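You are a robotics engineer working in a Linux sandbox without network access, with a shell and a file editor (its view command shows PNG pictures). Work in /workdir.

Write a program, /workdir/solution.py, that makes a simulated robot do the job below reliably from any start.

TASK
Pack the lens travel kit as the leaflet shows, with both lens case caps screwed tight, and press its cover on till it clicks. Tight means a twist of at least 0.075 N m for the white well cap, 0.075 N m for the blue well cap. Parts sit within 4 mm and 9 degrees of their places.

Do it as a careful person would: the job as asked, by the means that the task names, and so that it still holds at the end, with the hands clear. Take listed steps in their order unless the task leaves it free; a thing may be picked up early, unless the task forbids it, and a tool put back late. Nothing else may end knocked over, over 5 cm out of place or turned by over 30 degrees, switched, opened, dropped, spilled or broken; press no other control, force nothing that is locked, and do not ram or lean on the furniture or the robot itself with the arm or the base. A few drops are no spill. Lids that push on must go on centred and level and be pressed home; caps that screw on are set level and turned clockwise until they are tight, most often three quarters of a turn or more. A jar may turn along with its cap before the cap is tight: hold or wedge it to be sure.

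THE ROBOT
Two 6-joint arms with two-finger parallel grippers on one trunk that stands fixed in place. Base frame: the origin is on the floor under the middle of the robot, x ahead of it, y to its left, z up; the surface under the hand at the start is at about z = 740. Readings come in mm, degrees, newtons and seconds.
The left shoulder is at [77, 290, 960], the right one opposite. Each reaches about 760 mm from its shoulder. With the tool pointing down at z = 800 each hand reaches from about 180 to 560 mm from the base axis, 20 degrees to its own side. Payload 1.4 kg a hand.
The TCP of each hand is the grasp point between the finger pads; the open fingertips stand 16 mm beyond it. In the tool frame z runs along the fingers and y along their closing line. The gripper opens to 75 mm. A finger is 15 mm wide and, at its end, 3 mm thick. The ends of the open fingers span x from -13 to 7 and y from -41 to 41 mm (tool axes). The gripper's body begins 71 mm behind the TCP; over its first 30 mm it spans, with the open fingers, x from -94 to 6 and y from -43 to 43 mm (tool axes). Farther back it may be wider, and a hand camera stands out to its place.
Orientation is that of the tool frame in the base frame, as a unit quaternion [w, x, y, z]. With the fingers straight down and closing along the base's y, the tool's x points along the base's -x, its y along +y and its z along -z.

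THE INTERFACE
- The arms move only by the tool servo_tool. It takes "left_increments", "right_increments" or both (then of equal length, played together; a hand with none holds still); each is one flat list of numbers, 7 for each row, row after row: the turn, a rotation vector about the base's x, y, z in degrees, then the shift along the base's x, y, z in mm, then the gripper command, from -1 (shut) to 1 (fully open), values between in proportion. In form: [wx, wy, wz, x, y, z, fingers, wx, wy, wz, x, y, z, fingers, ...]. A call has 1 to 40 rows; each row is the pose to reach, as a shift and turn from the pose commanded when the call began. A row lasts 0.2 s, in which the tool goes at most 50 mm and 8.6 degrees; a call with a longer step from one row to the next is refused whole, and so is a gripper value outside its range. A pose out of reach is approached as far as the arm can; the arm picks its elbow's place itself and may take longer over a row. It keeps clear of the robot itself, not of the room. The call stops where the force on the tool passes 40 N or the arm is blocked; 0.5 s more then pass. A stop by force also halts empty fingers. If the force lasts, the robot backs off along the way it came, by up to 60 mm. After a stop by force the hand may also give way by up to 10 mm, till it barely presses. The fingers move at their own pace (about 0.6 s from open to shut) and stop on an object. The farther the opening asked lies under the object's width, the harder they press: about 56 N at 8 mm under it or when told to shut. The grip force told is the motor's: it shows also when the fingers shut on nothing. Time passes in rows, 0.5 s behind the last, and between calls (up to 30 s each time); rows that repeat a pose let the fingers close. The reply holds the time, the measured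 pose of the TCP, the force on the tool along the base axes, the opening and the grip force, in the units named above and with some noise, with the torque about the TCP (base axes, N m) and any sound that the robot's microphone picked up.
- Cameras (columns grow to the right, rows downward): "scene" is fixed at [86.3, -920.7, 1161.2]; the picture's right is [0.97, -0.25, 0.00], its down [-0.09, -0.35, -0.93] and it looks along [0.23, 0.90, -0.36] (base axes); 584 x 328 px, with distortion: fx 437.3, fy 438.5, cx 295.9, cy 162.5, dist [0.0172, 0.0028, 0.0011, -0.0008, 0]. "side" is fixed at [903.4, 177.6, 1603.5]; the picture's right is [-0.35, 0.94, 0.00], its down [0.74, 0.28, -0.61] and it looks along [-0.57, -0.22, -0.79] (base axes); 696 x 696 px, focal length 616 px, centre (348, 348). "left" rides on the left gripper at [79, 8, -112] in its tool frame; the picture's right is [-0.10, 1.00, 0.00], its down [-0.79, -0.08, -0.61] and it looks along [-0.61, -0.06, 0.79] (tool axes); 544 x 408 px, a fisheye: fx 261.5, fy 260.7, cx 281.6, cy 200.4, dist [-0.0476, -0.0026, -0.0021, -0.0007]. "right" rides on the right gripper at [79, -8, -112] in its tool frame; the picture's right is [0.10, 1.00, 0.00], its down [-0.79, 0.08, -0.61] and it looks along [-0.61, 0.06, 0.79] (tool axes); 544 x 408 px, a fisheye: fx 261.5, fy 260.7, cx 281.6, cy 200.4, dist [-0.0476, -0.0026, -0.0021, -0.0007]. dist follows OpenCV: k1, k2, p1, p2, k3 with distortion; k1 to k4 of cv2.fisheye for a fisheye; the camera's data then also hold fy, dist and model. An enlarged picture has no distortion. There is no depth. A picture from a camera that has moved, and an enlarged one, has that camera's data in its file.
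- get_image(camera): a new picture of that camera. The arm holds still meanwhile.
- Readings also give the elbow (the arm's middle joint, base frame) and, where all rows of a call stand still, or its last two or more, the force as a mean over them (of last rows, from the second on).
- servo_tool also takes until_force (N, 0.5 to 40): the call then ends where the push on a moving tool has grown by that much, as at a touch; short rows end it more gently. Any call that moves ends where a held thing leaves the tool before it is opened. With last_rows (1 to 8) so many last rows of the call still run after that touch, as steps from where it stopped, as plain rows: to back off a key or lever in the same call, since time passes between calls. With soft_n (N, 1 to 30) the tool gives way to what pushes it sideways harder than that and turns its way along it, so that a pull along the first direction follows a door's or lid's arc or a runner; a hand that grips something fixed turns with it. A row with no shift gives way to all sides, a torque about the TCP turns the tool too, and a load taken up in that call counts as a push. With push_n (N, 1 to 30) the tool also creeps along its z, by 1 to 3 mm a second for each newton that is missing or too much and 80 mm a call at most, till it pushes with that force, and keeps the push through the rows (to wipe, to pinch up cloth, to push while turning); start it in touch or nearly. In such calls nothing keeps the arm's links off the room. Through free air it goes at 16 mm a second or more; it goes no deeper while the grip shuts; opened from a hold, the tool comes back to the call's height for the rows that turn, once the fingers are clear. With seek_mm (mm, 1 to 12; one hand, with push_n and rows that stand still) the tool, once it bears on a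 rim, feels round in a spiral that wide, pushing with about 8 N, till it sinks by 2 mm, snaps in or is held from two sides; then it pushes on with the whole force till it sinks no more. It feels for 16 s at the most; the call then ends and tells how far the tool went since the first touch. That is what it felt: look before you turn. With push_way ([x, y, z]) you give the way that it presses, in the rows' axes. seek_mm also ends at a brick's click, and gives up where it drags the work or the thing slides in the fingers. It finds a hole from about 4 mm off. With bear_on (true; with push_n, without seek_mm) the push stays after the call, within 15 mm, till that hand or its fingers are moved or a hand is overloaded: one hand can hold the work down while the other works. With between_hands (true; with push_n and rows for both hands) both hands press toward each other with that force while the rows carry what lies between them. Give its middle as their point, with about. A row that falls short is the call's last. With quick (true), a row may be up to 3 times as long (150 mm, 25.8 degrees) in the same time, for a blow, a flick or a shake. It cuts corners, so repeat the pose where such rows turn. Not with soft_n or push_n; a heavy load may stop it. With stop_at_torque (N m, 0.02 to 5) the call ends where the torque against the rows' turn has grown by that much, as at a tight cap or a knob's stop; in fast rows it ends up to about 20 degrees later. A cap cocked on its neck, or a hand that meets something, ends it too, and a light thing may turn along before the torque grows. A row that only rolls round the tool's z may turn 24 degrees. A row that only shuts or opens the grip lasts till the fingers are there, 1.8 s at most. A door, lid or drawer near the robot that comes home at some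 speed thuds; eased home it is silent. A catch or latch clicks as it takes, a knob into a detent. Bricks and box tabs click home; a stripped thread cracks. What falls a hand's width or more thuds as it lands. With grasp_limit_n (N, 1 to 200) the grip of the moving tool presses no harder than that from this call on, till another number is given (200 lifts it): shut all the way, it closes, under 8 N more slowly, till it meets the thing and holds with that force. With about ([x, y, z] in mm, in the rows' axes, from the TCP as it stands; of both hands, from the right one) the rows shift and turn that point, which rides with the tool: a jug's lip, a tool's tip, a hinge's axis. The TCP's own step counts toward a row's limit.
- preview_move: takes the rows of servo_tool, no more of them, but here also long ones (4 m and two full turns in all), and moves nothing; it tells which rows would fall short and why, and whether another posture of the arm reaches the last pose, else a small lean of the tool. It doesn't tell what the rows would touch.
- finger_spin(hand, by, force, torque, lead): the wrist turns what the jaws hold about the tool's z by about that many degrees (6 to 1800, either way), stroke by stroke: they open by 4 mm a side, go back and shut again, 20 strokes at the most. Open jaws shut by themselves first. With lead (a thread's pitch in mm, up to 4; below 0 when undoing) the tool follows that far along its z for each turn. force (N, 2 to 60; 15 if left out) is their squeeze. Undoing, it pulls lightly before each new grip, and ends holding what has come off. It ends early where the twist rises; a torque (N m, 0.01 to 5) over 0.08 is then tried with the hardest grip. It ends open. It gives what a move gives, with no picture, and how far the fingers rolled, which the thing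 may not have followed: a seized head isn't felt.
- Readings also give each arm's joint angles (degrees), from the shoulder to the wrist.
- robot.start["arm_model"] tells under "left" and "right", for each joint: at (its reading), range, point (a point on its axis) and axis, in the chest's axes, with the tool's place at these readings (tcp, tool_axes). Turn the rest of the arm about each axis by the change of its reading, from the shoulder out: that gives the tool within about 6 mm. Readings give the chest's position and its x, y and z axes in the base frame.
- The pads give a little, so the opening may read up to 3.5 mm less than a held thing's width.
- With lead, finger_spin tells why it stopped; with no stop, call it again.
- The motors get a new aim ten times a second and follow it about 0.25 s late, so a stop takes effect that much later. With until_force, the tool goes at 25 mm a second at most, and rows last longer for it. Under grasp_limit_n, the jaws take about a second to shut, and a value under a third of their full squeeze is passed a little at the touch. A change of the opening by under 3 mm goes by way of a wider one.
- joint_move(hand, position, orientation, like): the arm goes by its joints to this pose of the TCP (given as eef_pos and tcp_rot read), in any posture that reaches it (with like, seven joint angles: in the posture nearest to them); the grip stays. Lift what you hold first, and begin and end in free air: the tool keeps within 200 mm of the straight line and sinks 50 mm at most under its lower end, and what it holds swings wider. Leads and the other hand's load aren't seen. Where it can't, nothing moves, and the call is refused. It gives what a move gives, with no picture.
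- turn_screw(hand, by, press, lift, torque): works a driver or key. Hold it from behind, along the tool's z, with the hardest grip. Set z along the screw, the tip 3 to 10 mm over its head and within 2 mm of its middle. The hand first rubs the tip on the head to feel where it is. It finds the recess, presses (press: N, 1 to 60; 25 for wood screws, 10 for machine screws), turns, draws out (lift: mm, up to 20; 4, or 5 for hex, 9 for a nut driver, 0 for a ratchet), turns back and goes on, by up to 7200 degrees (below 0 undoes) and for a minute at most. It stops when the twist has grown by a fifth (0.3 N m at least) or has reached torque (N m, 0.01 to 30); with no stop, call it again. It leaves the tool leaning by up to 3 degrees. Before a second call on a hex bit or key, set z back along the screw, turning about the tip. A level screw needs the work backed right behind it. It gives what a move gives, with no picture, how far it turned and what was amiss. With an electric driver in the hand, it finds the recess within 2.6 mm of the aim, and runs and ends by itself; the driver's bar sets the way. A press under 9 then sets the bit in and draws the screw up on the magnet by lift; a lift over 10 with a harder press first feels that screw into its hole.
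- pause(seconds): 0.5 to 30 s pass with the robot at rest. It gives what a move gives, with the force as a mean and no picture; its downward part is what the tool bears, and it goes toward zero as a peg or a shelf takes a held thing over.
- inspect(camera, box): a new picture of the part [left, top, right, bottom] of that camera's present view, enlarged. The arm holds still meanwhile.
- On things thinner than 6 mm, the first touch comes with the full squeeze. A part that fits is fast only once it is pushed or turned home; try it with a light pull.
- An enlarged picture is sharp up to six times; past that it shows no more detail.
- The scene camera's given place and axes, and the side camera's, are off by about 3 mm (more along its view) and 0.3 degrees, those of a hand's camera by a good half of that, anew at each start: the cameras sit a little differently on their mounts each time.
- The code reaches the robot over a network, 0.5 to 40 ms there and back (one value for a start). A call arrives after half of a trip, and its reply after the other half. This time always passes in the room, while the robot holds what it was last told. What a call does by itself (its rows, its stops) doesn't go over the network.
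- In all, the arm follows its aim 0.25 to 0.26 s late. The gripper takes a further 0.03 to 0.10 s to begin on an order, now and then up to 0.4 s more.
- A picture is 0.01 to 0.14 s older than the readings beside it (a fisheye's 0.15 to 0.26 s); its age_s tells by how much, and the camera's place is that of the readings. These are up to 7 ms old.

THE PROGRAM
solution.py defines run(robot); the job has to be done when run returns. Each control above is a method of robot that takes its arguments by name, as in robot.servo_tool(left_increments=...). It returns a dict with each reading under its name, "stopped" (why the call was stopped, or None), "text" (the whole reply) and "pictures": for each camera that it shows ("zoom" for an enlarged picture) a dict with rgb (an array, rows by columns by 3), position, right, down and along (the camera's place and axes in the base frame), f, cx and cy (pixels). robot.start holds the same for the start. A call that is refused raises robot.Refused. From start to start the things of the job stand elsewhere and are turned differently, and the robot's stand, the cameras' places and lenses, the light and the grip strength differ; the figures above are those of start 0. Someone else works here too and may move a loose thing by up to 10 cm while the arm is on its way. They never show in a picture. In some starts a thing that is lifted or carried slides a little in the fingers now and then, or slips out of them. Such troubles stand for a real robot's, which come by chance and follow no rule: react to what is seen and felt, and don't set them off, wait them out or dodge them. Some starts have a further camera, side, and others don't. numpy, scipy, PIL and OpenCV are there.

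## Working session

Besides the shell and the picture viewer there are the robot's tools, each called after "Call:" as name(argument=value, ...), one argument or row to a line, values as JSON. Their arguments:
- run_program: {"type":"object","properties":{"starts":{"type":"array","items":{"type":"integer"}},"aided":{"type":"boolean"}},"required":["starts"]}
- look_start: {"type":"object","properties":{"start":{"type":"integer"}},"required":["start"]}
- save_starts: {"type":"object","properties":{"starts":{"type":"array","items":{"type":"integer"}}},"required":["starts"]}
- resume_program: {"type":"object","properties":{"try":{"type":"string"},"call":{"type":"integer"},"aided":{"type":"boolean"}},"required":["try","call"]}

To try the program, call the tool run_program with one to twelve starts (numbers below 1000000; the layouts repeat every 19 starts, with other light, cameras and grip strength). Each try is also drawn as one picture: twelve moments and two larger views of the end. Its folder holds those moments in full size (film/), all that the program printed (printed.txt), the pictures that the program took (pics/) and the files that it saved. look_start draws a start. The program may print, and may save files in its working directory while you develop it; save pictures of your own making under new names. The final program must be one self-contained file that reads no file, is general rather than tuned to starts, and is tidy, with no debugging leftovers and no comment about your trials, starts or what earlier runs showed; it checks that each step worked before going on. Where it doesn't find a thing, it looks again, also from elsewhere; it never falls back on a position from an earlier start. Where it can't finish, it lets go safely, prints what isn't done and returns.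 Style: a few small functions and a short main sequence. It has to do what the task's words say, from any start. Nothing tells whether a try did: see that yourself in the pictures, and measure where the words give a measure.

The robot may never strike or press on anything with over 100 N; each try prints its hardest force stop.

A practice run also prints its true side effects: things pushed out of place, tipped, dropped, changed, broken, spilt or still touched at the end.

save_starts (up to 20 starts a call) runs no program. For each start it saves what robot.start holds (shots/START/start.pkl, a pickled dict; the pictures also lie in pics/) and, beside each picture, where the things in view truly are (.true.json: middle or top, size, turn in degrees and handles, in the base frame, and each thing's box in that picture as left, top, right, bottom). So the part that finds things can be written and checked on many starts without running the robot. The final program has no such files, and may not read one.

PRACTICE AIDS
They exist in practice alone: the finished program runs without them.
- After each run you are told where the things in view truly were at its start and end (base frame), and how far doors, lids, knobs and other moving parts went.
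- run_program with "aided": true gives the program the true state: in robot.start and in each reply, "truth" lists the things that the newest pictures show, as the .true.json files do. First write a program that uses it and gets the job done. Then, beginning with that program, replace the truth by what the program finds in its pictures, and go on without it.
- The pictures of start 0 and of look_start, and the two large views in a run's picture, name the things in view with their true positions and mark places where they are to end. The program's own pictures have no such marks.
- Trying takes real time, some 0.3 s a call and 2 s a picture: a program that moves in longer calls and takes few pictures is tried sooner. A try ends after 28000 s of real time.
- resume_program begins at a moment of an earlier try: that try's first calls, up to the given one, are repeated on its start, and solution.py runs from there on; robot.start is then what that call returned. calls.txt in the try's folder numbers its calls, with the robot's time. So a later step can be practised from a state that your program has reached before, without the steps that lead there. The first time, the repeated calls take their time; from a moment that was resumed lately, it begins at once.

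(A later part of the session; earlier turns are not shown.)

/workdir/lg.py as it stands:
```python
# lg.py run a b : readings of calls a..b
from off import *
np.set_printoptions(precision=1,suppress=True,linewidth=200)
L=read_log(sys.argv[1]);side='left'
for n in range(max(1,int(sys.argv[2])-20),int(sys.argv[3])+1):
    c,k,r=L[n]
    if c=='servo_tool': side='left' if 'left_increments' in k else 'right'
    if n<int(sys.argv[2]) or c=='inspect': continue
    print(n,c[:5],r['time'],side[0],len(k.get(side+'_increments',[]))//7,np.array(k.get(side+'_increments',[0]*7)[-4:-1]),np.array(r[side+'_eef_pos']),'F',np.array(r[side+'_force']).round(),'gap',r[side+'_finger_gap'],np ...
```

Call:
run_program(
  starts=[12,10,9,17],
  aided=true,
)

```text
start 12: the program ran to its end; ended at 1101 s after 810 calls; force stops 0; side effects: none; picture: runs/026_start12/film.png
truly, at the start (base frame, mm): travel kit base middle [526.0, -25.0, 752.0], turned -119.0 degrees; blue lens blister middle [449.0, 343.0, 769.0], turned -86.0 degrees; purple lens blister middle [451.0, 299.0, 769.0], turned -86.0 degrees; purple lens blister middle [454.0, 255.0, 769.0], turned -86.0 degrees; blue lens blister middle [460.0, 167.0, 769.0], turned -86.0 degrees; purple lens blister middle [397.0, 340.0, 769.0], turned -86.0 degrees; blue lens blister middle [400.0, 296.0, 769.0], turned -86.0 degrees; blue lens blister middle [405.0, 208.0, 769.0], turned -86.0 degrees; purple lens blister middle [408.0, 164.0, 769.0], turned -86.0 degrees; sealed solution bottle middle [483.0, -257.0, 779.0], turned 41.0 degrees; sealed saline bottle middle [666.0, -309.0, 779.0], turned -163.0 degrees; sealed cleaner bottle middle [467.0, -362.0, 779.0], turned 41.0 degrees; sealed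 drops bottle middle [635.0, -189.0, 770.0], turned -80.0 degrees; tweezers tube middle [565.0, -333.0, 779.0], turned -90.0 degrees; lens wand middle [565.0, -398.0, 774.0], turned -90.0 degrees; pocket mirror middle [565.0, -253.0, 778.0], turned -90.0 degrees
truly, at the end (base frame, mm): travel kit base middle [522.0, -22.0, 752.0], turned -119.0 degrees; blue lens blister middle [546.0, 53.0, 770.0], turned -119.0 degrees; purple lens blister middle [523.0, 11.0, 770.0], turned -119.0 degrees; purple lens blister middle [505.0, 21.0, 770.0], turned -119.0 degrees; blue lens blister middle [563.0, 44.0, 770.0], turned -119.0 degrees; purple lens blister middle [487.0, 31.0, 770.0], turned -119.0 degrees; blue lens blister middle [510.0, 73.0, 770.0], turned -119.0 degrees; blue lens blister middle [528.0, 63.0, 770.0], turned -119.0 degrees; purple lens blister middle [541.0, 3.0, 770.0], turned -119.0 degrees; sealed solution bottle middle [602.0, 24.0, 781.0], turned 13.0 degrees; sealed saline bottle middle [581.0, -16.0, 781.0], turned -131.0 degrees; sealed cleaner bottle middle [559.0, -55.0, 781.0], turned 12.0 degrees; sealed drops bottle middle [539.0, -91.0, 776.0], turned -123.0 degrees; tweezers tube middle [527.0, -123.0, 779.0], turned -73.0 degrees; lens wand middle [496.0, -105.0, 774.0], turned -44.0 degrees; pocket mirror middle [517.0, -67.0, 778.0], turned -119.0 degrees
















































































































































































































































































































































































































































































































































































































































































































































































































































































































































































































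























































































































































































































































































































































































































































































































































































































































































































































































































































































































































































































































































































































































































































































































































































































































































































































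calls 810 real 1812 cpu 90

start 10: the program ran to its end; ended at 1205 s after 832 calls; force stops 0; side effects: none; picture: runs/026_start10/film.png
truly, at the start (base frame, mm): travel kit base middle [540.0, 28.0, 752.0], turned -97.0 degrees; blue lens blister middle [459.0, 388.0, 769.0], turned -91.0 degrees; purple lens blister middle [458.0, 344.0, 769.0], turned -91.0 degrees; purple lens blister middle [458.0, 300.0, 769.0], turned -91.0 degrees; blue lens blister middle [457.0, 212.0, 769.0], turned -91.0 degrees; purple lens blister middle [407.0, 389.0, 769.0], turned -91.0 degrees; blue lens blister middle [406.0, 345.0, 769.0], turned -91.0 degrees; blue lens blister middle [405.0, 257.0, 769.0], turned -91.0 degrees; purple lens blister middle [405.0, 213.0, 769.0], turned -91.0 degrees; sealed solution bottle middle [388.0, -327.0, 779.0], turned -70.0 degrees; sealed saline bottle middle [400.0, -461.0, 775.0], turned 124.0 degrees; sealed cleaner bottle middle [810.0, -287.0, 775.0], turned 73.0 degrees; sealed drops bottle middle [470.0, -353.0, 774.0], turned 83.0 degrees; tweezers tube middle [565.0, -283.0, 779.0], turned -90.0 degrees; lens wand middle [565.0, -348.0, 774.0], turned -90.0 degrees; pocket mirror middle [565.0, -203.0, 778.0], turned -90.0 degrees
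truly, at the end (base frame, mm): travel kit base middle [532.0, 31.0, 752.0], turned -96.0 degrees; blue lens blister middle [544.0, 108.0, 770.0], turned -96.0 degrees; purple lens blister middle [499.0, 65.0, 770.0], turned -96.0 degrees; purple lens blister middle [519.0, 63.0, 770.0], turned -96.0 degrees; blue lens blister middle [485.0, 114.0, 770.0], turned -97.0 degrees; purple lens blister middle [479.0, 67.0, 770.0], turned -96.0 degrees; blue lens blister middle [525.0, 111.0, 770.0], turned -96.0 degrees; blue lens blister middle [504.0, 113.0, 770.0], turned -96.0 degrees; purple lens blister middle [539.0, 60.0, 770.0], turned -96.0 degrees; sealed solution bottle middle [588.0, 104.0, 781.0], turned 44.0 degrees; sealed saline bottle middle [583.0, 60.0, 781.0], turned -107.0 degrees; sealed cleaner bottle middle [847.0, -276.0, 754.0], turned 106.0 degrees; sealed drops bottle middle [575.0, -26.0, 776.0], turned 17.0 degrees; tweezers tube middle [575.0, -60.0, 779.0], turned -66.0 degrees; lens wand middle [539.0, -56.0, 774.0], turned -66.0 degrees; pocket mirror middle [543.0, -13.0, 778.0], turned -96.0 degrees































































































































































































































































































































































































































































































































































































































































































































































































































































































































































































































































































































































































































































































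







































































































































































































































































































































































































































































































































































































































































































































































































































































































































































































































































































































































































































































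calls 832 real 1889 cpu 131

start 9: the program ran to its end; ended at 1362 s after 913 calls; force stops 0; side effects: none; picture: runs/026_start9/film.png
truly, at the start (base frame, mm): travel kit base middle [473.0, -55.0, 752.0], turned -169.0 degrees; blue lens blister middle [400.0, 304.0, 769.0], turned -92.0 degrees; purple lens blister middle [398.0, 260.0, 769.0], turned -92.0 degrees; purple lens blister middle [397.0, 216.0, 769.0], turned -92.0 degrees; blue lens blister middle [394.0, 128.0, 769.0], turned -92.0 degrees; purple lens blister middle [348.0, 306.0, 769.0], turned -92.0 degrees; blue lens blister middle [347.0, 262.0, 769.0], turned -92.0 degrees; blue lens blister middle [343.0, 174.0, 769.0], turned -92.0 degrees; purple lens blister middle [342.0, 130.0, 769.0], turned -92.0 degrees; sealed solution bottle middle [594.0, -522.0, 775.0], turned 53.0 degrees; sealed saline bottle middle [312.0, -20.0, 775.0], turned 87.0 degrees; sealed cleaner bottle middle [738.0, -477.0, 775.0], turned 109.0 degrees; sealed drops bottle middle [488.0, -203.0, 770.0], turned 101.0 degrees; tweezers tube middle [515.0, -383.0, 779.0], turned -90.0 degrees; lens wand middle [515.0, -448.0, 774.0], turned -90.0 degrees; pocket mirror middle [515.0, -303.0, 778.0], turned -90.0 degrees
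truly, at the end (base frame, mm): travel kit base middle [473.0, -52.0, 752.0], turned -168.0 degrees; blue lens blister middle [547.0, -21.0, 770.0], turned -168.0 degrees; purple lens blister middle [495.0, -11.0, 770.0], turned -168.0 degrees; purple lens blister middle [491.0, 9.0, 770.0], turned -168.0 degrees; blue lens blister middle [551.0, -40.0, 770.0], turned -168.0 degrees; purple lens blister middle [499.0, -30.0, 770.0], turned -168.0 degrees; blue lens blister middle [542.0, -1.0, 770.0], turned -168.0 degrees; blue lens blister middle [538.0, 19.0, 770.0], turned -168.0 degrees; purple lens blister middle [504.0, -50.0, 770.0], turned -168.0 degrees; sealed solution bottle middle [560.0, -82.0, 781.0], turned 95.0 degrees; sealed saline bottle middle [515.0, -92.0, 781.0], turned -96.0 degrees; sealed cleaner bottle middle [472.0, -102.0, 781.0], turned -163.0 degrees; sealed drops bottle middle [432.0, -111.0, 776.0], turned 113.0 degrees; tweezers tube middle [399.0, -121.0, 779.0], turned -35.0 degrees; lens wand middle [392.0, -86.0, 774.0], turned 178.0 degrees; pocket mirror middle [435.0, -76.0, 778.0], turned -168.0 degrees
















































































































































































































































































































































































































































































































































































































































































































































































































































































































































































































































































































































































































































































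






















































































































































































































































































































































































































































































































































































































































































































































































































































































































































































































































































































































































































































































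calls 913 real 2087 cpu 180

start 17: the program ran to its end; ended at 795 s after 529 calls; force stops 7, the hardest at 40 N; side effects: none; picture: runs/026_start17/film.png
truly, at the start (base frame, mm): travel kit base middle [550.0, 24.0, 752.0], turned -99.0 degrees; blue lens blister middle [444.0, 369.0, 769.0], turned -88.0 degrees; purple lens blister middle [445.0, 325.0, 769.0], turned -88.0 degrees; purple lens blister middle [447.0, 281.0, 769.0], turned -88.0 degrees; blue lens blister middle [449.0, 194.0, 769.0], turned -88.0 degrees; purple lens blister middle [392.0, 368.0, 769.0], turned -88.0 degrees; blue lens blister middle [393.0, 324.0, 769.0], turned -88.0 degrees; blue lens blister middle [396.0, 236.0, 769.0], turned -88.0 degrees; purple lens blister middle [397.0, 192.0, 769.0], turned -88.0 degrees; sealed solution bottle middle [417.0, -353.0, 779.0], turned 167.0 degrees; sealed saline bottle middle [821.0, -241.0, 775.0], turned 106.0 degrees; sealed cleaner bottle middle [509.0, -242.0, 779.0], turned 118.0 degrees; sealed drops bottle middle [425.0, -227.0, 774.0], turned -21.0 degrees; tweezers tube middle [562.0, -269.0, 779.0], turned -90.0 degrees; lens wand middle [562.0, -334.0, 774.0], turned -90.0 degrees; pocket mirror middle [561.0, -189.0, 778.0], turned -90.0 degrees
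truly, at the end (base frame, mm): travel kit base middle [516.0, 44.0, 752.0], turned -98.0 degrees; blue lens blister middle [510.0, 123.0, 770.0], turned -97.0 degrees; purple lens blister middle [445.0, 326.0, 769.0], turned -88.0 degrees; purple lens blister middle [484.0, 78.0, 770.0], turned -98.0 degrees; blue lens blister middle [531.0, 120.0, 770.0], turned -98.0 degrees; purple lens blister middle [392.0, 368.0, 769.0], turned -88.0 degrees; blue lens blister middle [491.0, 126.0, 770.0], turned -98.0 degrees; blue lens blister middle [471.0, 129.0, 770.0], turned -98.0 degrees; purple lens blister middle [519.0, 83.0, 767.0], turned 69.0 degrees; sealed solution bottle middle [417.0, -353.0, 779.0], turned 167.0 degrees; sealed saline bottle middle [821.0, -241.0, 775.0], turned 106.0 degrees; sealed cleaner bottle middle [509.0, -242.0, 779.0], turned 118.0 degrees; sealed drops bottle middle [425.0, -227.0, 774.0], turned -21.0 degrees; tweezers tube middle [562.0, -269.0, 779.0], turned -90.0 degrees; lens wand middle [562.0, -334.0, 774.0], turned -90.0 degrees; pocket mirror middle [561.0, -189.0, 778.0], turned -90.0 degrees






















































































































































































































































































































































































































































































































































































































































































































































































































































































































































































































































































































































































































































































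

















































































































































































































































































































































































































































































































































































































































































































































































































































































































































































































































































































































































































































































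calls 529 real 1220 cpu 77
```

```bash
cd /workdir; python3 su.py '026*'
```

```text
026_start10 ROUND(0.76) | lenc@79r15 | whic@109l20 seen0.51 l10:197 l11:73T l15:0T | bluc@188r25 P2 r10:186 r10:83T r10:1T | blub@268l5 | blub@300l5 | blub@333l10 | blub@364l0 | purb@394l25 | purb@426l15 | purb@456l5 | purb@487l0 | mir@518r35 | wip@551r35 | twet@581r30 | wan@613r25 | solb@644r50 | salb@674r45 | cleb@704r75 c79.5 HOP P0 | cleb@711r75 c87.4 HOP P0 {The cleaner bottle: the fingers missed it.} ROUND(0.92) {GIVEUP skip} | drob@764r35 | cov@797l25 <822 heard: snap']> {The kit is packed and its cover has clicked on.}
026_start12 ROUND(0.80) | lenc@78r0 | whic@108r50 c17.7 P0 | whic@115r50 c16.9 r5:197 r4:74T r5:0T | bluc@189r5 r1:196 r1:74T r0:0T | blub@264l30 | blub@297l35 | blub@327l25 | blub@358l15 | purb@389r35 | purb@425l35 | purb@457l25 | purb@487l10 | mir@518r20 | wip@550r15 | twet@581r15 P2 | wan@616r35 P2 | solb@651r40 | salb@681r35 | cleb@711r25 | drob@743r30 | cov@775l30 <800 heard: snap']> {The kit is packed and its cover has clicked on.}
026_start17 ROUND(0.81) | lenc@77r0 | whic@107r20 r20:147 r21:104 r21:20T r21:0T | bluc@197r15 r4:179 r10:91T r10:0T | blub@271l25 | blub@303l35 | blub@334l5 | blub@365l10 P2 | purb@399l25 <424 row 7 (left hand): the arm was blocked; the commanded pose is now the> {The purple blister: the left arm was stopped: stopped in row 7 (left h} <425 row 1 (left hand): the arm was blocked; the commanded pose is now the> <426 row 1 (left hand): the force on the tool passed its limit at 40 N (th> <427 row 5 (left hand): the force on the tool passed its limit at 40 N (th> <428 row 3 (left hand): the force on the tool passed its limit at 40 N (th> {The purple blister: the left arm was stopped: stopped in row 3 (left h} <430 row 5 (left hand):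 the force on the tool passed its limit at 40 N (th> {GIVEUP skip} | purb@430l20 P0 <431 row 4 (left hand): the arm was blocked (hand on something outside); t> {The purple blister: the left arm was stopped: stopped in row 4 (left h} <432 row 1 (left hand): the force on the tool passed its limit at 40 N (th> <433 row 1 (left hand): the force on the tool passed its limit at 40 N (th> <434 row 3 (left hand): the force on the tool passed its limit at 40 N (th> {The purple blister: the left arm was stopped: stopped in row 3 (left h} <436 row 7 (left hand): the arm was blocked (hand on something outside); t> {GIVEUP skip} | purb@436l25 P0 <437 row 4 (left hand): the arm was blocked; the commanded pose is now the> {The purple blister: the left arm was stopped: stopped in row 4 (left h} ROUND(0.93) | purb@478l25 P3 {GIVEUP too many rounds} {Stopped: too many rounds. Not done: purple blister, purple blister, pu}
026_start9 ROUND(0.86) | ROUND(0.88) | lenc@116r0 | whic@150r10 P2 seen0.51 r6:184 r5:86T r5:1T | bluc@225r5 r5:197 r5:75T r5:0T | blub@296r25 | blub@328l40 | blub@363l35 | blub@394l30 P0 | blub@400l30 seen0.44 | purb@430r20 | purb@462l30 | purb@494l25 | purb@524l20 | mir@554r5 | wip@587r60 c53.8 HOP P0 | wip@593r60 c80.0 HOP P0 ROUND(0.82) | wip@651r5 | twet@683r0 P2 | wan@717r5 | solb@748r30 | salb@781r10 | cleb@811r55 P0 | cleb@817r55 | drob@848r0 | cov@878l35 kr! <901 heard: snap']> {The kit is packed and its cover has clicked on.}
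```

```bash
cd /workdir && grep . runs/026_start17/printed.txt | awk '/== purple blister 399/{f=1} f{print; n++} n>45{exit}' | cut -c1-260; python3 lg.py 026_start17 408 430 j
```

```text
== purple blister 399 left cost 3.5 width 28 tilt 25 z 44 [400.29 190.87 745.12] 
     rest left [ 0.13  0.1  -0.72 -1.54 -2.07  0.59] e 112
     pre 0.63 0.58 [ 0.07  0.05  0.38  0.09  0.66 -0.24] z 744.9
     rest left [ 0.2  -0.49 -0.05  1.94 -0.7   4.47] e 121
     pre 0.66 0.53 [-0.02  0.05 -0.41 -0.13 -0.55 -0.37] z 744.5
     settle [-2.29  0.96 -1.02] e 124
     settle [ 0.51 -1.33  1.06] e 125
     gap 27.2 51.8
     rest left [-0.02 -0.44  0.64  0.91  3.13  1.51] e 43
     kit left 1.00 833 [ 0.1   0.03 -0.02 -0.26 -0.05  0.08]
     seen 0.92 [79] [-0.84 -5.77  0.11  0.46 -0.29  0.21]
     rest left [-0.1  -0.37  0.03  0.32 -1.4   1.22] e 29
     kit left 0.95 616 [-0.02 -0.01  0.12  2.04  0.47  0.02]
     kit right 0.97 676 [ 0.   -0.01  0.01 -0.14  0.12  0.06]
     seen 0.67 [79, 51] [-0.18 -0.25  0.01  0.29 -0.18 -0.09]
     peck [ 0 -1] [0. 0.] [ -2.33   1.35  -0.1   -4.48 -11.31  -2.69]
     home [ 1.18  0.16  0.02  0.77  3.85 17.25]
   TEXT 424 servo_tool ['stopped in row 7 (left hand): the arm was blocked; the commanded pose is now the measured one']
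The purple blister: the left arm was stopped: stopped in row 7 (left hand): the arm was blocked; the commanded pose is now the measured one.
TROUBLE 424
   TEXT 425 servo_tool ['stopped in row 1 (left hand): the arm was blocked; the commanded pose is now the measured one']
   TEXT 426 servo_tool ['stopped in row 1 (left hand): the force on the tool passed its limit at 40 N (the readings are from after the stop); the commanded pose is now the measured one']
   TEXT 427 servo_tool ['stopped in row 5 (left hand): the force on the tool passed its limit at 40 N (the readings are from after the stop); the commanded pose is now the measured one']
   TEXT 428 servo_tool ['stopped in row 3 (left hand): the force on the tool passed its limit at 40 N (the readings are from after the stop); the commanded pose is now the measured one']
The purple blister: the left arm was stopped: stopped in row 3 (left hand): the force on the tool passed its limit at 40 N (the readings are from after the stop); the commanded pose is now the measured one.
TROUBLE 428
   TEXT 430 servo_tool ['stopped in row 5 (left hand): the force on the tool passed its limit at 40 N (the readings are from after the stop); the commanded pose is now the measured one']
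GIVEUP skip
== purple blister 430 left cost 3.3 width 28 tilt 20 z 44 [394.76 367.73 745.22] 
   TEXT 431 servo_tool ['stopped in row 4 (left hand): the arm was blocked (hand on something outside); the commanded pose is now the measured one']
The purple blister: the left arm was stopped: stopped in row 4 (left hand): the arm was blocked (hand on something outside); the commanded pose is now the measured one.
TROUBLE 431
   TEXT 432 servo_tool ['stopped in row 1 (left hand): the force on the tool passed its limit at 40 N (the readings are from after the stop); the commanded pose is now the measured one']
   TEXT 433 servo_tool ['stopped in row 1 (left hand): the force on the tool passed its limit at 40 N (the readings are from after the stop); the commanded pose is now the measured one']
   TEXT 434 servo_tool ['stopped in row 3 (left hand): the force on the tool passed its limit at 40 N (the readings are from after the stop); the commanded pose is now the measured one']
The purple blister: the left arm was stopped: stopped in row 3 (left hand): the force on the tool passed its limit at 40 N (the readings are from after the stop); the commanded pose is now the measured one.
TROUBLE 434
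   TEXT 436 servo_tool ['stopped in row 7 (left hand): the arm was blocked (hand on something outside); the commanded pose is now the measured one']
GIVEUP skip
== purple blister 436 left cost 2.1 width 7 tilt 25 z 46 [448.49 281.56 745.41] 
   TEXT 437 servo_tool ['stopped in row 4 (left hand): the arm was blocked; the commanded pose is now the measured one']
The purple blister: the left arm was stopped: stopped in row 4 (left hand): the arm was blocked; the commanded pose is now the measured one.
TROUBLE 437
     rest left [ 1.48  0.54  0.63 -1.83  1.75 -9.4 ] e 88
     rest left [-0.47 -0.53 -0.97 -4.23 -3.7   4.52] e 82
     rest left [-0.35 -0.06 -0.13  1.9  -1.01 -0.22] e 89
408 servo 613.7 l 2 [0. 0. 0.] [394.  195.7 782.4] F [1. 0. 2.] gap 27.2 [ 18.  24.   0. 126.  10.  96.  18.]  
409 servo 615.2 l 5 [ 1.2  0.5 25.5] [392.  197.4 802.6] F [ 0.  1. -1.] gap 27.2 [ 18.  20.   0. 124.  15.  96.  18.]  
410 servo 619.6 l 19 [ 160.2 -133.7   94.3] [555.   65.3 902.8] F [-10.   5.  -3.] gap 27.2 [26. 55.  0. 43. 58. 96. 16.]  
411 pause 620.6 l 0 [0 0 0] [555.1  65.3 903.2] F [-2.  2. -1.] gap 27.2 [26. 55.  0. 43. 58. 96. 16.]  
414 servo 622.4 l 6 [  1.8  -4.5 -38.3] [556.6  59.2 864.5] F [10. -6.  1.] gap 27.2 [26. 63.  0. 35. 61. 94. 16.]  
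415 servo 624.9 l 10 [ -0.3  -0.1 -51.1] [556.5  57.8 814.3] F [ 3. -1.  1.] gap 27.2 [26. 72.  0. 28. 63. 94. 16.]  
416 pause 625.9 l 0 [0 0 0] [556.4  57.7 814.3] F [ 3. -1.  0.] gap 27.2 [26. 72.  0. 28. 63. 94. 16.]  
421 servo 633.7 l 35 [-23.1  12.8 -52.7] [548.7  64.4 786.3] F [-5.  1.  6.] gap 27.0 [26. 81.  0. 16. 70. 95. 16.]  
422 servo 635.5 l 6 [18.  -8.4 13.1] [560.8  58.5 805.5] F [-2. -0.  4.] gap 27.0 [26. 80.  0. 14. 69. 95. 16.]  
423 servo 637.5 l 7 [ 9.7 -4.3 35.9] [582.8  48.4 840.1] F [ 21. -10.  17.] gap 27.0 [26. 80.  0.  8. 68. 94. 16.]  
424 servo 639.7 l 7 [-2.6  2.   3.3] [559.6  59.2 801.3] F [-36.  16.   6.] gap 27.0 [26. 78.  0. 19. 67. 94. 16.]  stopped in row 7 (left hand): the arm was blocked;
425 servo 640.4 l 3 [ 0.  0. -8.] [559.4  58.2 801.7] F [-30.  15.   6.] gap 27.0 [26. 78.  0. 18. 67. 94. 16.]  stopped in row 1 (left hand): the arm was blocked;
426 servo 641.1 l 2 [0. 0. 0.] [541.1  68.8 779.4] F [-27.  13.   5.] gap 41.0 [26. 81.  0. 18. 70. 95. 16.]  stopped in row 1 (left hand): the force on the too
427 servo 642.5 l 7 [ 0.3  0.5 59.3] [535.9  70.2 778.5] F [-13.   7.   5.] gap 35.2 [26. 81.  0. 17. 72. 94. 16.]  stopped in row 5 (left hand): the force on the too
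428 servo 643.6 l 20 [-145.9  -34.1  139.8] [534.6  72.4 777.5] F [-4.  2.  3.] gap 35.2 [26. 82.  0. 16. 74. 94. 16.]  stopped in row 3 (left hand): the force on the too
429 servo 644.7 l 2 [0. 0. 0.] [536.2  72.7 779. ] F [-10.   4.   6.] gap 42.6 [26. 82.  0. 16. 73. 94. 16.]  
430 servo 646.1 l 7 [ 1.9  0.9 60.8] [531.5  75.2 773.4] F [-17.   8.   4.] gap 42.8 [26. 82.  0. 18. 73. 95. 17.]  stopped in row 5 (left hand): the force on the too
```

```bash
cd /workdir && cat lg.py cq.py cm.py pics.py rec.py; sed -n 1,125p src/p1_geom.py
```

```text
# lg.py run a b : readings of calls a..b
from off import *
np.set_printoptions(precision=1,suppress=True,linewidth=200)
L=read_log(sys.argv[1]);side='left'
for n in range(max(1,int(sys.argv[2])-20),int(sys.argv[3])+1):
    c,k,r=L[n]
    if c=='servo_tool': side='left' if 'left_increments' in k else 'right'
    if n<int(sys.argv[2]) or c=='inspect': continue
    print(n,c[:5],r['time'],side[0],len(k.get(side+'_increments',[]))//7,np.array(k.get(side+'_increments',[0]*7)[-4:-1]),np.array(r[side+'_eef_pos']),'F',np.array(r[side+'_force']).round(),'gap',r[side+'_finger_gap'],np.array(r[side+'_joint angles']).round() if 'j' in sys.argv else '',r.get('heard') or '',(r.get('stopped') or '')[:50])
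# cq.py run a b : commanded vs read joints
from cm import *
np.set_printoptions(precision=1,suppress=True,linewidth=200)
for n,s,c,C,M,F,stp,P,k in cm(sys.argv[1]):
    if int(sys.argv[2])<=n<=int(sys.argv[3]):
        q=joints(B[s],C);print(n,s[0],len(P),M[:3,3].round(),q.round(),'min e %.0f'%min([joints(B[s],T)[2] for T in P+[C]]),'dq',joints(B[s],M)-q,'dx',change(C,M)[3:],F.round(),(stp or '')[:40])
# caches command/reading pairs: tmp/cm_RUN.pkl = list of (n, side, call, cmd pose, read pose, force, stopped, rows, stops so far)
from off import *
import os
def cm(run):
    f=f'tmp/cm_{run}.pkl'
    if os.path.exists(f): return pickle.load(open(f,'rb'))
    L=read_log(run);C={s:read_pose(L[0][2],s) for s in('left','right')};out=[];side='right';st=dict(left=0,right=0)
    for n,(c,k,r) in enumerate(L):
        P=[]
        if c=='servo_tool':
            side='left' if 'left_increments' in k else 'right'
            P=[changed(C[side],x[:6]) for x in np.reshape(k[side+'_increments'],(-1,7))];C[side]=P[-1]
        elif c!='pause': continue
        out.append((n,side,c,C[side],read_pose(r,side),np.array(r[side+'_force']),r.get('stopped'),P,st[side]))
        if r.get('stopped') or 'out of reach' in r['text']: C[side]=read_pose(r,side);st[side]+=1
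    pickle.dump(out,open(f,'wb'));return out
B=dict(left=np.array([60,300,960.]),right=np.array([60,-300,960.]))
# pics.py run a,b[,c,d] [side] -> tmp/s.png raw pictures
from off import *
L=read_log(sys.argv[1]);ns=list(map(int,sys.argv[2].split(',')));I=[]
for n,(name,k,r) in enumerate(L):
    if name=='inspect' and any(a<=n<=b for a,b in zip(ns[::2],ns[1::2])) and k['camera'].startswith((sys.argv+[''])[3]):
        im=cv2.resize(unpack(r)['pictures']['zoom']['rgb'],(544,544));cv2.putText(im,'%d %s'%(n,k['camera'][0]),(4,30),0,1.1,(255,255,0),2);I.append(im)
sheet(I,'tmp/s.png',min(5,len(I)),320)


import pickle, traceback, time
np.set_printoptions(precision=2,suppress=True,linewidth=170)
class Rec:
    def __init__(s,robot):
        s.r=robot; s.start=robot.start; s.Refused=robot.Refused; s.n=0; s.files=0; s.log=[('start',{},s.pack(robot.start))]
    def pack(s,r):
        return {a:({c:{d:(cv2.imencode('.png',e)[1] if d=='rgb' else e) for d,e in p.items()} for c,p in b.items()} if a=='pictures' else b) for a,b in r.items()}
    def flush(s):
        pickle.dump(s.log,open('log%02d.pkl'%s.files,'wb')); s.files+=1; s.log=[]
    def __getattr__(s,name):
        def call(**k):
            r=getattr(s.r,name)(**k); s.n+=1
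            s.log.append((name,k,s.pack(r)))
            if len(s.log)>=100: s.flush()
            extra=[l for l in r['text'].split('\n') if not l.startswith(('time','left_','right_','chest','left joints allow','right joints allow','stops so far'))]
            if extra and name not in('inspect','get_image'): print('   TEXT',s.n,name,extra)
            return r
        return call
_run=run
def run(robot):
    global REC
    REC=robot=Rec(robot);t0=time.time();err=''
    try: _run(robot)
    except Exception: err=traceback.format_exc()[-700:]
    robot.flush()
    print(err+'\n'*3000+'calls %d real %.0f cpu %.0f'%(robot.n,time.time()-t0,time.process_time()),err[-80:])
"""Packs the lens travel kit. Lengths are in mm, angles in degrees, poses are 4 x 4 matrices."""
import collections
import itertools
import math

import cv2
import numpy as np
from scipy.linalg import block_diag
from scipy.spatial.transform import Rotation


class Trouble(Exception):
    """A step did not work out."""


# ---------------------------------------------------------------- geometry

def pose(R=np.eye(3), t=(0, 0, 0)):
    T = np.eye(4)
    T[:3, :3], T[:3, 3] = R, t
    return T


def shift(x=0, y=0, z=0):
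    return pose(t=(x, y, z))


def turn(x=0, y=0, z=0):
    return pose(cv2.Rodrigues(np.radians([float(x), float(y), float(z)]))[0])


def inv(T):
    return pose(T[:3, :3].T, -T[:3, :3].T @ T[:3, 3])


def rotvec(T):
    return np.degrees(Rotation.from_matrix(T[:3, :3]).as_rotvec())


def apply(T, points):
    return np.asarray(points, float) @ T[:3, :3].T + T[:3, 3]


def norm(v):
    return np.linalg.norm(v, axis=-1)


def unit(v):
    return v / (norm(v)[..., None] + 1e-12)


def change(A, B):
    """The turn and the shift, along the outer axes, that lead from pose A to pose B."""
    return np.r_[rotvec(B @ inv(A)), B[:3, 3] - A[:3, 3]]


def changed(T, d):
    return pose((turn(*d[:3]) @ T)[:3, :3], T[:3, 3] + d[3:])


def bearing(v):
    return math.degrees(math.atan2(v[1], v[0]))


def heading(T):
    return bearing(T[:, 0])


def lean(T):
    return math.degrees(math.acos(np.clip(T[2, 2], -1, 1)))


def ramp(x, zero, one):
    return np.clip((x - zero) / (one - zero), 0, 1)


# ---------------------------------------------------------------- the arms

UPPER_ARM, FOREARM, FOREARM_BEND, WRIST, TOOL = 264.0, 252.24, 13.76, 73.8, np.array([44, 0, 166.5])
JOINT_LOW, JOINT_HIGH = np.array([-120, -40, 19, -86, -80, -117]), np.array([120, 110, 150, 86, 80, 117])
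STIFFNESS = np.array([80, 80, 80, 10, 10, 10])  # N m per radian
INWARD_SWING = 68  # Farther in, an arm comes close to the trunk.
DOWN = turn(y=180)


def forward(base, q):
    """The tool's pose at joint angles q, for an arm whose first axis passes through base."""
    a = np.radians([q[1], q[1] + q[2] - FOREARM_BEND, q[1] + q[2] + q[3]])
    links = np.array([UPPER_ARM, FOREARM, WRIST])
    wrist = shift(*base) @ turn(z=q[0]) @ shift(20 + links @ np.sin(a), 0, links @ np.cos(a))
    return wrist @ turn(y=q[1] + q[2] + q[3]) @ turn(x=q[4]) @ turn(z=q[5]) @ shift(*TOOL)


def joints(base, T):
    """The joint angles for tool pose T; the elbow comes out straight if T is too far."""
    w = T[:3, 3] - T[:3, :3] @ TOOL - base
    swing = math.degrees(math.atan2(w[1], w[0]))
    S = turn(z=-swing) @ T
    pitch = math.atan2(S[0, 2], S[2, 2]) % (2 * math.pi)
    r, z = math.hypot(w[0], w[1]) - 20 - WRIST * math.sin(pitch), w[2] - WRIST * math.cos(pitch)
    bend = math.acos(np.clip((r * r + z * z - UPPER_ARM ** 2 - FOREARM ** 2) / (2 * UPPER_ARM * FOREARM), -1, 1))
    shoulder = math.atan2(r, z) - math.atan2(FOREARM * math.sin(bend), UPPER_ARM + FOREARM * math.cos(bend))
    elbow = bend + math.radians(FOREARM_BEND)
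    side, roll = -math.asin(np.clip(S[1, 2], -1, 1)), math.atan2(S[1, 0], S[1, 1])
    return np.r_[swing, np.degrees([shoulder, elbow, pitch - shoulder - elbow, side, roll])]


def leeway(q):
    return min((q - JOINT_LOW).min(), (JOINT_HIGH - q).min())


def true_pose(base, q, play, errors):
    """The tool's pose at the readings q, given the errors of the joints, the stand and the mount, and the sag."""
    upper, fore, wrist, side = np.sin(np.radians([q[1], q[1] + q[2] - FOREARM_BEND, q[1] + q[2] + q[3], q[4]]))
    loads = np.array([-play, wrist + 1.6 * fore + 2.4 * upper, wrist + 1.6 * fore, wrist, -0.73 * side])
    arm = forward((0, 0, 0), q + errors[:6] + np.r_[loads * errors[18:], 0])
    return shift(*base + errors[9:12]) @ turn(*errors[6:9]) @ arm @ turn(*errors[12:15]) @ shift(*errors[15:18])


ERROR_MEAN = np.r_[np.zeros(7), -0.8, np.zeros(10), 0.11, 0.13, -0.09, 0.6, 1]
ERROR_SPREAD = np.r_[0.4, 0.4, 1, 2.5, 2.5, 1.5, 0.3, 0.4, 0.3, 8, 5, 3, 0.2, 0.2, 1, 2, 1.5, 2.5, 0.02, 0.04, 0.08, 0.2, 0.2]
```

```bash
cd /workdir && python3 cq.py 026_start17 410 437; python3 pics.py 026_start17 412,420
```

```text
410 l 19 [555.  65. 903.] [-26.  54.  44.  57.  -6. -16.] min e 44 dq [ 0.1  0.4 -1.1  0.7 -0.3 -0.3] dx [1.3 1.3 1.8] [-10.   5.  -3.] 
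411 l 0 [555.  65. 903.] [-26.  54.  44.  57.  -6. -16.] min e 44 dq [ 0.1  0.1 -0.7  0.5 -0.3 -0.2] dx [1.4 1.3 2.2] [-2.  2. -1.] 
414 l 6 [557.  59. 864.] [-26.  62.  37.  60.  -4. -16.] min e 37 dq [-0.1  0.7 -1.7  1.  -0.4 -0.4] dx [ 1.2 -0.3  1.8] [10. -6.  1.] 
415 l 10 [556.  58. 814.] [-26.  71.  30.  62.  -4. -16.] min e 30 dq [-0.2  0.7 -1.9  1.  -0.3 -0.2] dx [ 1.4 -1.5  2.7] [ 3. -1.  1.] 
416 l 0 [556.  58. 814.] [-26.  71.  30.  62.  -4. -16.] min e 30 dq [-0.1  0.5 -1.5  0.7 -0.2 -0.2] dx [ 1.3 -1.6  2.7] [ 3. -1.  0.] 
421 l 35 [549.  64. 786.] [-26.  81.  23.  69.  -4. -16.] min e 23 dq [-0.2 -0.5 -5.2  1.  -0.7 -0. ] dx [16.7 -7.8 27.4] [-5.  1.  6.] 
422 l 6 [561.  58. 806.] [-26.  78.  25.  64.  -4. -16.] min e 23 dq [ -0.2   1.8 -11.    5.9  -0.7  -0.2] dx [10.7 -5.3 33.5] [-2. -0.  4.] 
423 l 7 [583.  48. 840.] [-26.  72.  29.  61.  -4. -16.] min e 26 dq [  0.    2.  -10.3   1.8   0.   -0.1] dx [ 23.  -11.   32.2] [ 21. -10.  17.] 
424 l 7 [560.  59. 801.] [-26.  74.  25.  65.  -4. -16.] min e 25 dq [-0.3  3.8 -5.5  1.7 -0.6 -0.2] dx [ 2.4 -2.3 -9.9] [-36.  16.   6.] stopped in row 7 (left hand): the arm wa
425 l 3 [559.  58. 802.] [-26.  77.  24.  64.  -4. -16.] min e 21 dq [-0.1  1.9 -5.8  3.9 -0.  -0.1] dx [-0.2 -1.   8.4] [-30.  15.   6.] stopped in row 1 (left hand): the arm wa
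426 l 2 [541.  69. 779.] [-26.  79.  18.  68.  -4. -16.] min e 18 dq [ 0.   1.8  1.2  2.7 -0.4  0.1] dx [-18.3  10.6 -22.3] [-27.  13.   5.] stopped in row 1 (left hand): the force 
427 l 7 [536.  70. 778.] [-26.  71.  25.  71.  -5. -16.] min e 22 dq [-0.   9.9 -6.4  0.8  0.4 -0.2] dx [ -5.5   0.9 -60.2] [-13.   7.   5.] stopped in row 5 (left hand): the force 
428 l 20 [535.  72. 778.] [-32.  24.  91.  44.  15.  -5.] min e 25 dq [  6.7  57.7 -74.6  29.6 -19.1 -10.9] dx [ 144.6   36.3 -140.8] [-4.  2.  3.] stopped in row 3 (left hand): the force 
429 l 2 [536.  73. 779.] [-26.  82.  16.  73.  -4. -16.] min e 16 dq [ 0.1  0.8 -1.9  0.8 -0.1 -0.1] dx [1.6 0.3 1.5] [-10.   4.   6.] 
430 l 7 [532.  75. 773.] [-26.  71.  24.  73.  -4. -16.] min e 20 dq [-0.1 11.  -7.3  0.8 -0.2 -0.5] dx [ -5.    1.9 -64.9] [-17.   8.   4.] stopped in row 5 (left hand): the force 
431 l 23 [540.  73. 789.] [ 12.  10. 111.  42.   5.  11.] min e 24 dq [-37.9  70.3 -94.9  31.5  -9.6 -27.9] dx [ 149.6 -294.5 -112.4] [-7.  4. 10.] stopped in row 4 (left hand): the arm wa
432 l 2 [532.  76. 778.] [-26.  81.  16.  73.  -5. -17.] min e 16 dq [-0.1 -0.1  2.6 -0.3 -0.1  0.1] dx [ -7.4   3.4 -10.4] [-30.  14.   6.] stopped in row 1 (left hand): the force 
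433 l 7 [532.  75. 779.] [-26.  71.  25.  74.  -5. -17.] min e 22 dq [-0.2  9.7 -6.1 -0.6 -0.2  0.1] dx [ -0.5  -1.4 -59. ] [-23.  12.   7.] stopped in row 1 (left hand): the force 
434 l 21 [533.  76. 780.] [-24.  22.  94.  37.  12.  48.] min e 26 dq [ -1.3  59.6 -76.7  36.6 -16.9 -65.3] dx [  62.6  -37.4 -145.3] [-18.   9.   6.] stopped in row 3 (left hand): the force 
435 l 2 [534.  75. 780.] [-26.  81.  17.  74.  -5. -17.] min e 17 dq [-0.   1.5 -3.2  1.5 -0.1  0.1] dx [ 1.4 -0.4  0.3] [-3.  1.  0.] 
436 l 7 [513.  89. 781.] [-26.  71.  23.  74.  -5. -17.] min e 21 dq [-0.3 10.1 -6.5  5.2 -1.6  0.4] dx [-21.2  12.9 -58.2] [-6.  2.  3.] stopped in row 7 (left hand): the arm wa
437 l 22 [500.  95. 789.] [ 3. 30. 83. 70. 26. 90.] min e 25 dq [ -28.5   51.6  -68.3   14.3  -33.1 -107.4] dx [  51.  -188.7 -115.1] [-13.   5.  10.] stopped in row 4 (left hand): the arm wa
```

View /workdir/tmp/s.png

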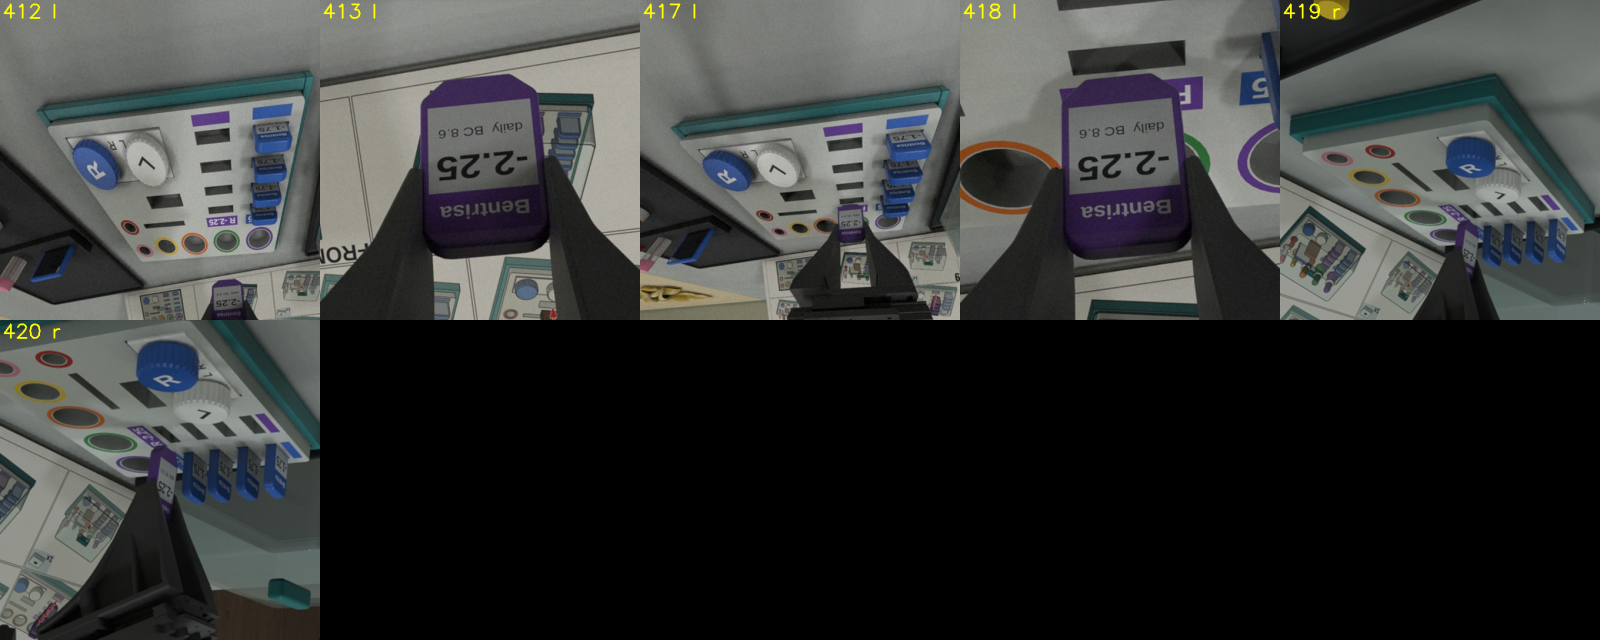

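```bash
cd /workdir; grep . runs/026_start10/printed.txt | awk '/== cleaner bottle 704/{f=1} f{print; n++} n>22{exit}' | cut -c1-200; python3 cq.py 026_start10 704 726;  python3 lg.py 026_start10 704 726 j; python3 pics.py 026_start10 704,722
```

```text
== cleaner bottle 704 right cost 79.5 width 19 tilt 75 z 71 [ 817.41 -282.24  740.59] HOP
     rest right [-0.15 -0.87  0.69  0.46  3.9   6.93] e 40
     pre 0.99 1.00 [-0.09  0.03  0.   -0.6  -4.85 -0.87] z 739.7
     rest right [-0.16 -0.53  0.19  1.06  2.62  4.18] e 30
     pre 0.97 0.97 [ 0.01 -0.02  0.    0.46  0.01  0.17] z 739.9
== cleaner bottle 711 right cost 87.4 width 19 tilt 75 z 71 [ 817.27 -287.09  739.88] HOP
     rest right [ -0.08   0.73  -0.06  -1.71   0.5  -11.28] e 40
     pre 0.96 0.97 [-0.14  0.1  -0.   -1.27 -0.44  0.57] z 740.4
     rest right [ 0.    0.12 -0.1   0.43 -0.64  2.42] e 30
     pre 0.95 0.97 [ 0.25 -0.06 -0.    1.33  0.65 -0.41] z 740.0
     settle [-0.3   1.02 -4.71] e 26
     settle [-1.29  0.87 -3.54] e 25
     settle [-0.03  0.9  -0.13] e 27
     gap 0.0 40.0
The cleaner bottle: the fingers missed it.
TROUBLE 723
     rest right [ 0.4   0.12 -0.43  1.37 -2.23 -0.99] e 105
     rest right [-0.05 -0.14  0.61 -1.14  1.2   0.16] e 110
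     rest right [ 0.27  0.18 -0.37 -0.92  0.27  2.19] e 94
     rest right [-0.17 -0.27  0.    2.58  0.5  -1.05] e 99
     rest right [-0.48  0.15  0.42  0.18 -3.21  1.06] e 99
     rest right [ 0.07 -0.01 -0.32  0.16 -0.81  1.52] e 131
     rest right [ 0.02 -0.6  -0.14  0.97 -0.37 -0.4 ] e 106
705 r 19 [ 808. -282.  902.] [  2.  74.  38. -10.   1.  -3.] min e 37 dq [ 0.  -0.9  1.6 -1.2 -0.5  0.6] dx [-0.8  2.1  3.5] [16.  2. -2.] 
706 r 0 [ 808. -282.  901.] [  2.  74.  38. -10.   1.  -3.] min e 38 dq [ 0.1 -0.9  1.8 -1.5 -0.5  0.6] dx [-0.9  2.7  1.9] [-1.  0.  1.] 
707 r 0 [ 808. -282.  901.] [  2.  74.  38. -10.   1.  -3.] min e 38 dq [ 0.  -0.8  1.8 -1.5 -0.6  0.7] dx [-0.9  2.7  1.8] [-1. -0.  1.] 
709 r 6 [ 808. -290.  846.] [ 1. 83. 28. -3.  0. -3.] min e 28 dq [ 0.2 -1.1  2.2 -1.8 -0.3  0.6] dx [-0.   3.4  2.5] [ 4. -0. -0.] 
710 r 0 [ 808. -290.  846.] [ 1. 83. 28. -3.  0. -3.] min e 28 dq [ 0.2 -1.1  2.2 -1.8 -0.3  0.6] dx [-0.   3.4  2.5] [ 2. -0.  1.] 
712 r 7 [ 806. -293.  883.] [  1.  75.  38. -10.   0.  -3.] min e 32 dq [ 0.1  0.1  2.  -1.7 -0.2  0.7] dx [ -2.1   2.2 -10.4] [10.  0. -3.] 
713 r 0 [ 806. -292.  882.] [  1.  75.  38. -10.   0.  -3.] min e 38 dq [ 0.1  0.   2.2 -1.9 -0.2  0.7] dx [ -2.3   2.6 -10.9] [ 3.  0. -1.] 
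715 r 5 [ 806. -294.  842.] [ 1. 82. 29. -3.  0. -4.] min e 29 dq [ 0.  -0.2  1.3 -0.6 -0.1  0.8] dx [-1.8  1.5 -5.5] [-8.  0.  1.] 
716 r 0 [ 806. -293.  845.] [ 1. 82. 29. -3.  0. -4.] min e 29 dq [ 0.1 -0.4  1.3 -0.9 -0.2  0.7] dx [-1.   1.8 -2.7] [ 6. -0. -1.] 
717 r 0 [ 806. -293.  845.] [ 1. 82. 29. -3.  0. -4.] min e 29 dq [ 0.  -0.4  1.3 -0.9 -0.2  0.7] dx [-1.   1.7 -2.8] [ 6. -0.  0.] 
719 r 10 [ 808. -294.  805.] [ 1. 90. 23. -6.  0. -3.] min e 23 dq [ 0.  -1.6  2.9 -1.4 -0.1  0.6] dx [-0.9  0.9  2.2] [-1. -1.  0.] 
720 r 9 [ 809. -293.  804.] [ 1. 91. 23. -6.  0. -3.] min e 23 dq [-0.  -1.2  1.7 -1.  -0.2  0.5] dx [0.5 0.7 4.7] [ 4.  0. -0.] 
721 r 9 [ 807. -293.  800.] [ 1. 90. 25. -7.  0. -3.] min e 25 dq [-0.1 -1.3  2.2 -1.4 -0.2  0.5] dx [ 0.2 -0.1  4.1] [-2.  0.  2.] 
722 r 2 [ 808. -293.  800.] [ 1. 90. 25. -7.  0. -3.] min e 25 dq [-0.1 -0.7  1.  -0.8 -0.2  0.6] dx [0.8 0.2 4.1] [2. 0. 1.] 
723 r 2 [ 808. -293.  800.] [ 1. 90. 25. -7.  0. -3.] min e 25 dq [-0.1 -0.4  0.4 -0.5 -0.2  0.5] dx [ 1.1 -0.2  4.1] [ 3. -0. -0.] 
724 r 2 [ 808. -293.  801.] [ 1. 90. 25. -7.  0. -3.] min e 25 dq [-0.1 -1.4  2.5 -2.  -0.3  0.6] dx [ 0.6 -0.2  4.6] [-4. -0.  3.] 
725 r 8 [ 806. -294.  851.] [ 1. 81. 29. -3.  0. -3.] min e 27 dq [ 0.   0.1  2.3 -1.6 -0.1  0.7] dx [ -2.9   1.3 -14. ] [-15.  -1.  -0.] 
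726 r 21 [ 423. -110.  912.] [ 28.  15. 104.  36. -11. -52.] min e 33 dq [-0.3  0.5  0.5 -0.9 -0.4  1. ] dx [ 0.5 -0.7 -5.1] [ 6.  3. -0.] 
705 servo 1016.4 r 19 [ 223.5 -335.2   52.9] [ 808.3 -282.4  902.4] F [16.  2. -2.] gap 37.6 [  2.  74.   0.  40. -12.  90.  -3.]  
706 pause 1017.5 r 0 [0 0 0] [ 808.2 -281.8  900.8] F [-1.  0.  1.] gap 37.6 [  2.  74.   0.  40. -11.  90.  -3.]  
707 pause 1018.5 r 0 [0 0 0] [ 808.2 -281.8  900.7] F [-1. -0.  1.] gap 37.6 [  2.  74.   0.  40. -11.  90.  -3.]  
709 servo 1020.3 r 6 [ -1.3  -8.8 -55.2] [ 807.7 -289.9  846.2] F [ 4. -0. -0.] gap 37.6 [ 1. 82.  0. 30. -5. 90. -3.]  
710 pause 1021.4 r 0 [0 0 0] [ 807.7 -289.9  846.2] F [ 2. -0.  1.] gap 37.6 [ 1. 82.  0. 30. -5. 90. -3.]  
712 servo 1043.1 r 7 [ 0.4 -1.6 49.7] [ 806.1 -292.7  883. ] F [10.  0. -3.] gap 37.6 [  1.  75.   0.  40. -12.  90.  -3.]  
713 pause 1044.1 r 0 [0 0 0] [ 805.9 -292.3  882.5] F [ 3.  0. -1.] gap 37.6 [  1.  75.   0.  40. -12.  90.  -3.]  
715 servo 1045.8 r 5 [ -0.9  -0.1 -45.4] [ 805.5 -293.5  842.5] F [-8.  0.  1.] gap 37.6 [ 1. 82.  0. 30. -4. 90. -3.]  
716 pause 1046.8 r 0 [0 0 0] [ 806.3 -293.2  845.3] F [ 6. -0. -1.] gap 37.6 [ 1. 82.  0. 30. -4. 90. -3.]  
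717 pause 1047.8 r 0 [0 0 0] [ 806.3 -293.3  845.2] F [ 6. -0.  0.] gap 37.6 [ 1. 82.  0. 30. -4. 90. -3.]  
719 servo 1050.5 r 10 [  1.1   0.2 -45.1] [ 807.5 -293.8  805.1] F [-1. -1.  0.] gap 37.6 [ 1. 88.  0. 26. -7. 90. -3.]  
720 servo 1052.8 r 9 [-0.2  0.8 -3.8] [ 808.6 -293.3  803.9] F [ 4.  0. -0.] gap 37.6 [ 1. 89.  0. 25. -7. 90. -3.]  
721 servo 1055.2 r 9 [-1.1  1.  -2.8] [ 807.2 -293.   800.5] F [-2.  0.  2.] gap 37.6 [ 1. 88.  0. 28. -9. 90. -3.]  
722 servo 1056.5 r 2 [0. 0. 0.] [ 807.8 -292.7  800.5] F [2. 0. 1.] gap 0.0 [ 1. 89.  0. 26. -8. 90. -3.]  
723 servo 1057.7 r 2 [0. 0. 0.] [ 808.1 -293.1  800.5] F [ 3. -0. -0.] gap 8.0 [ 1. 89.  0. 26. -8. 90. -3.]  
724 servo 1058.6 r 2 [0. 0. 0.] [ 807.6 -293.1  801. ] F [-4. -0.  3.] gap 16.0 [ 1. 88.  0. 28. -9. 90. -3.]  
725 servo 1060.7 r 8 [ 1.9 -2.1 68.6] [ 806.1 -293.8  850.9] F [-15.  -1.  -0.] gap 16.0 [ 1. 81.  0. 31. -4. 90. -3.]  
726 servo 1065.5 r 21 [-386.5  186.1   52.5] [ 422.9 -109.7  912.3] F [ 6.  3. -0.] gap 16.0 [ 28.  15.   0. 105.  35.  78. -51.]  
```

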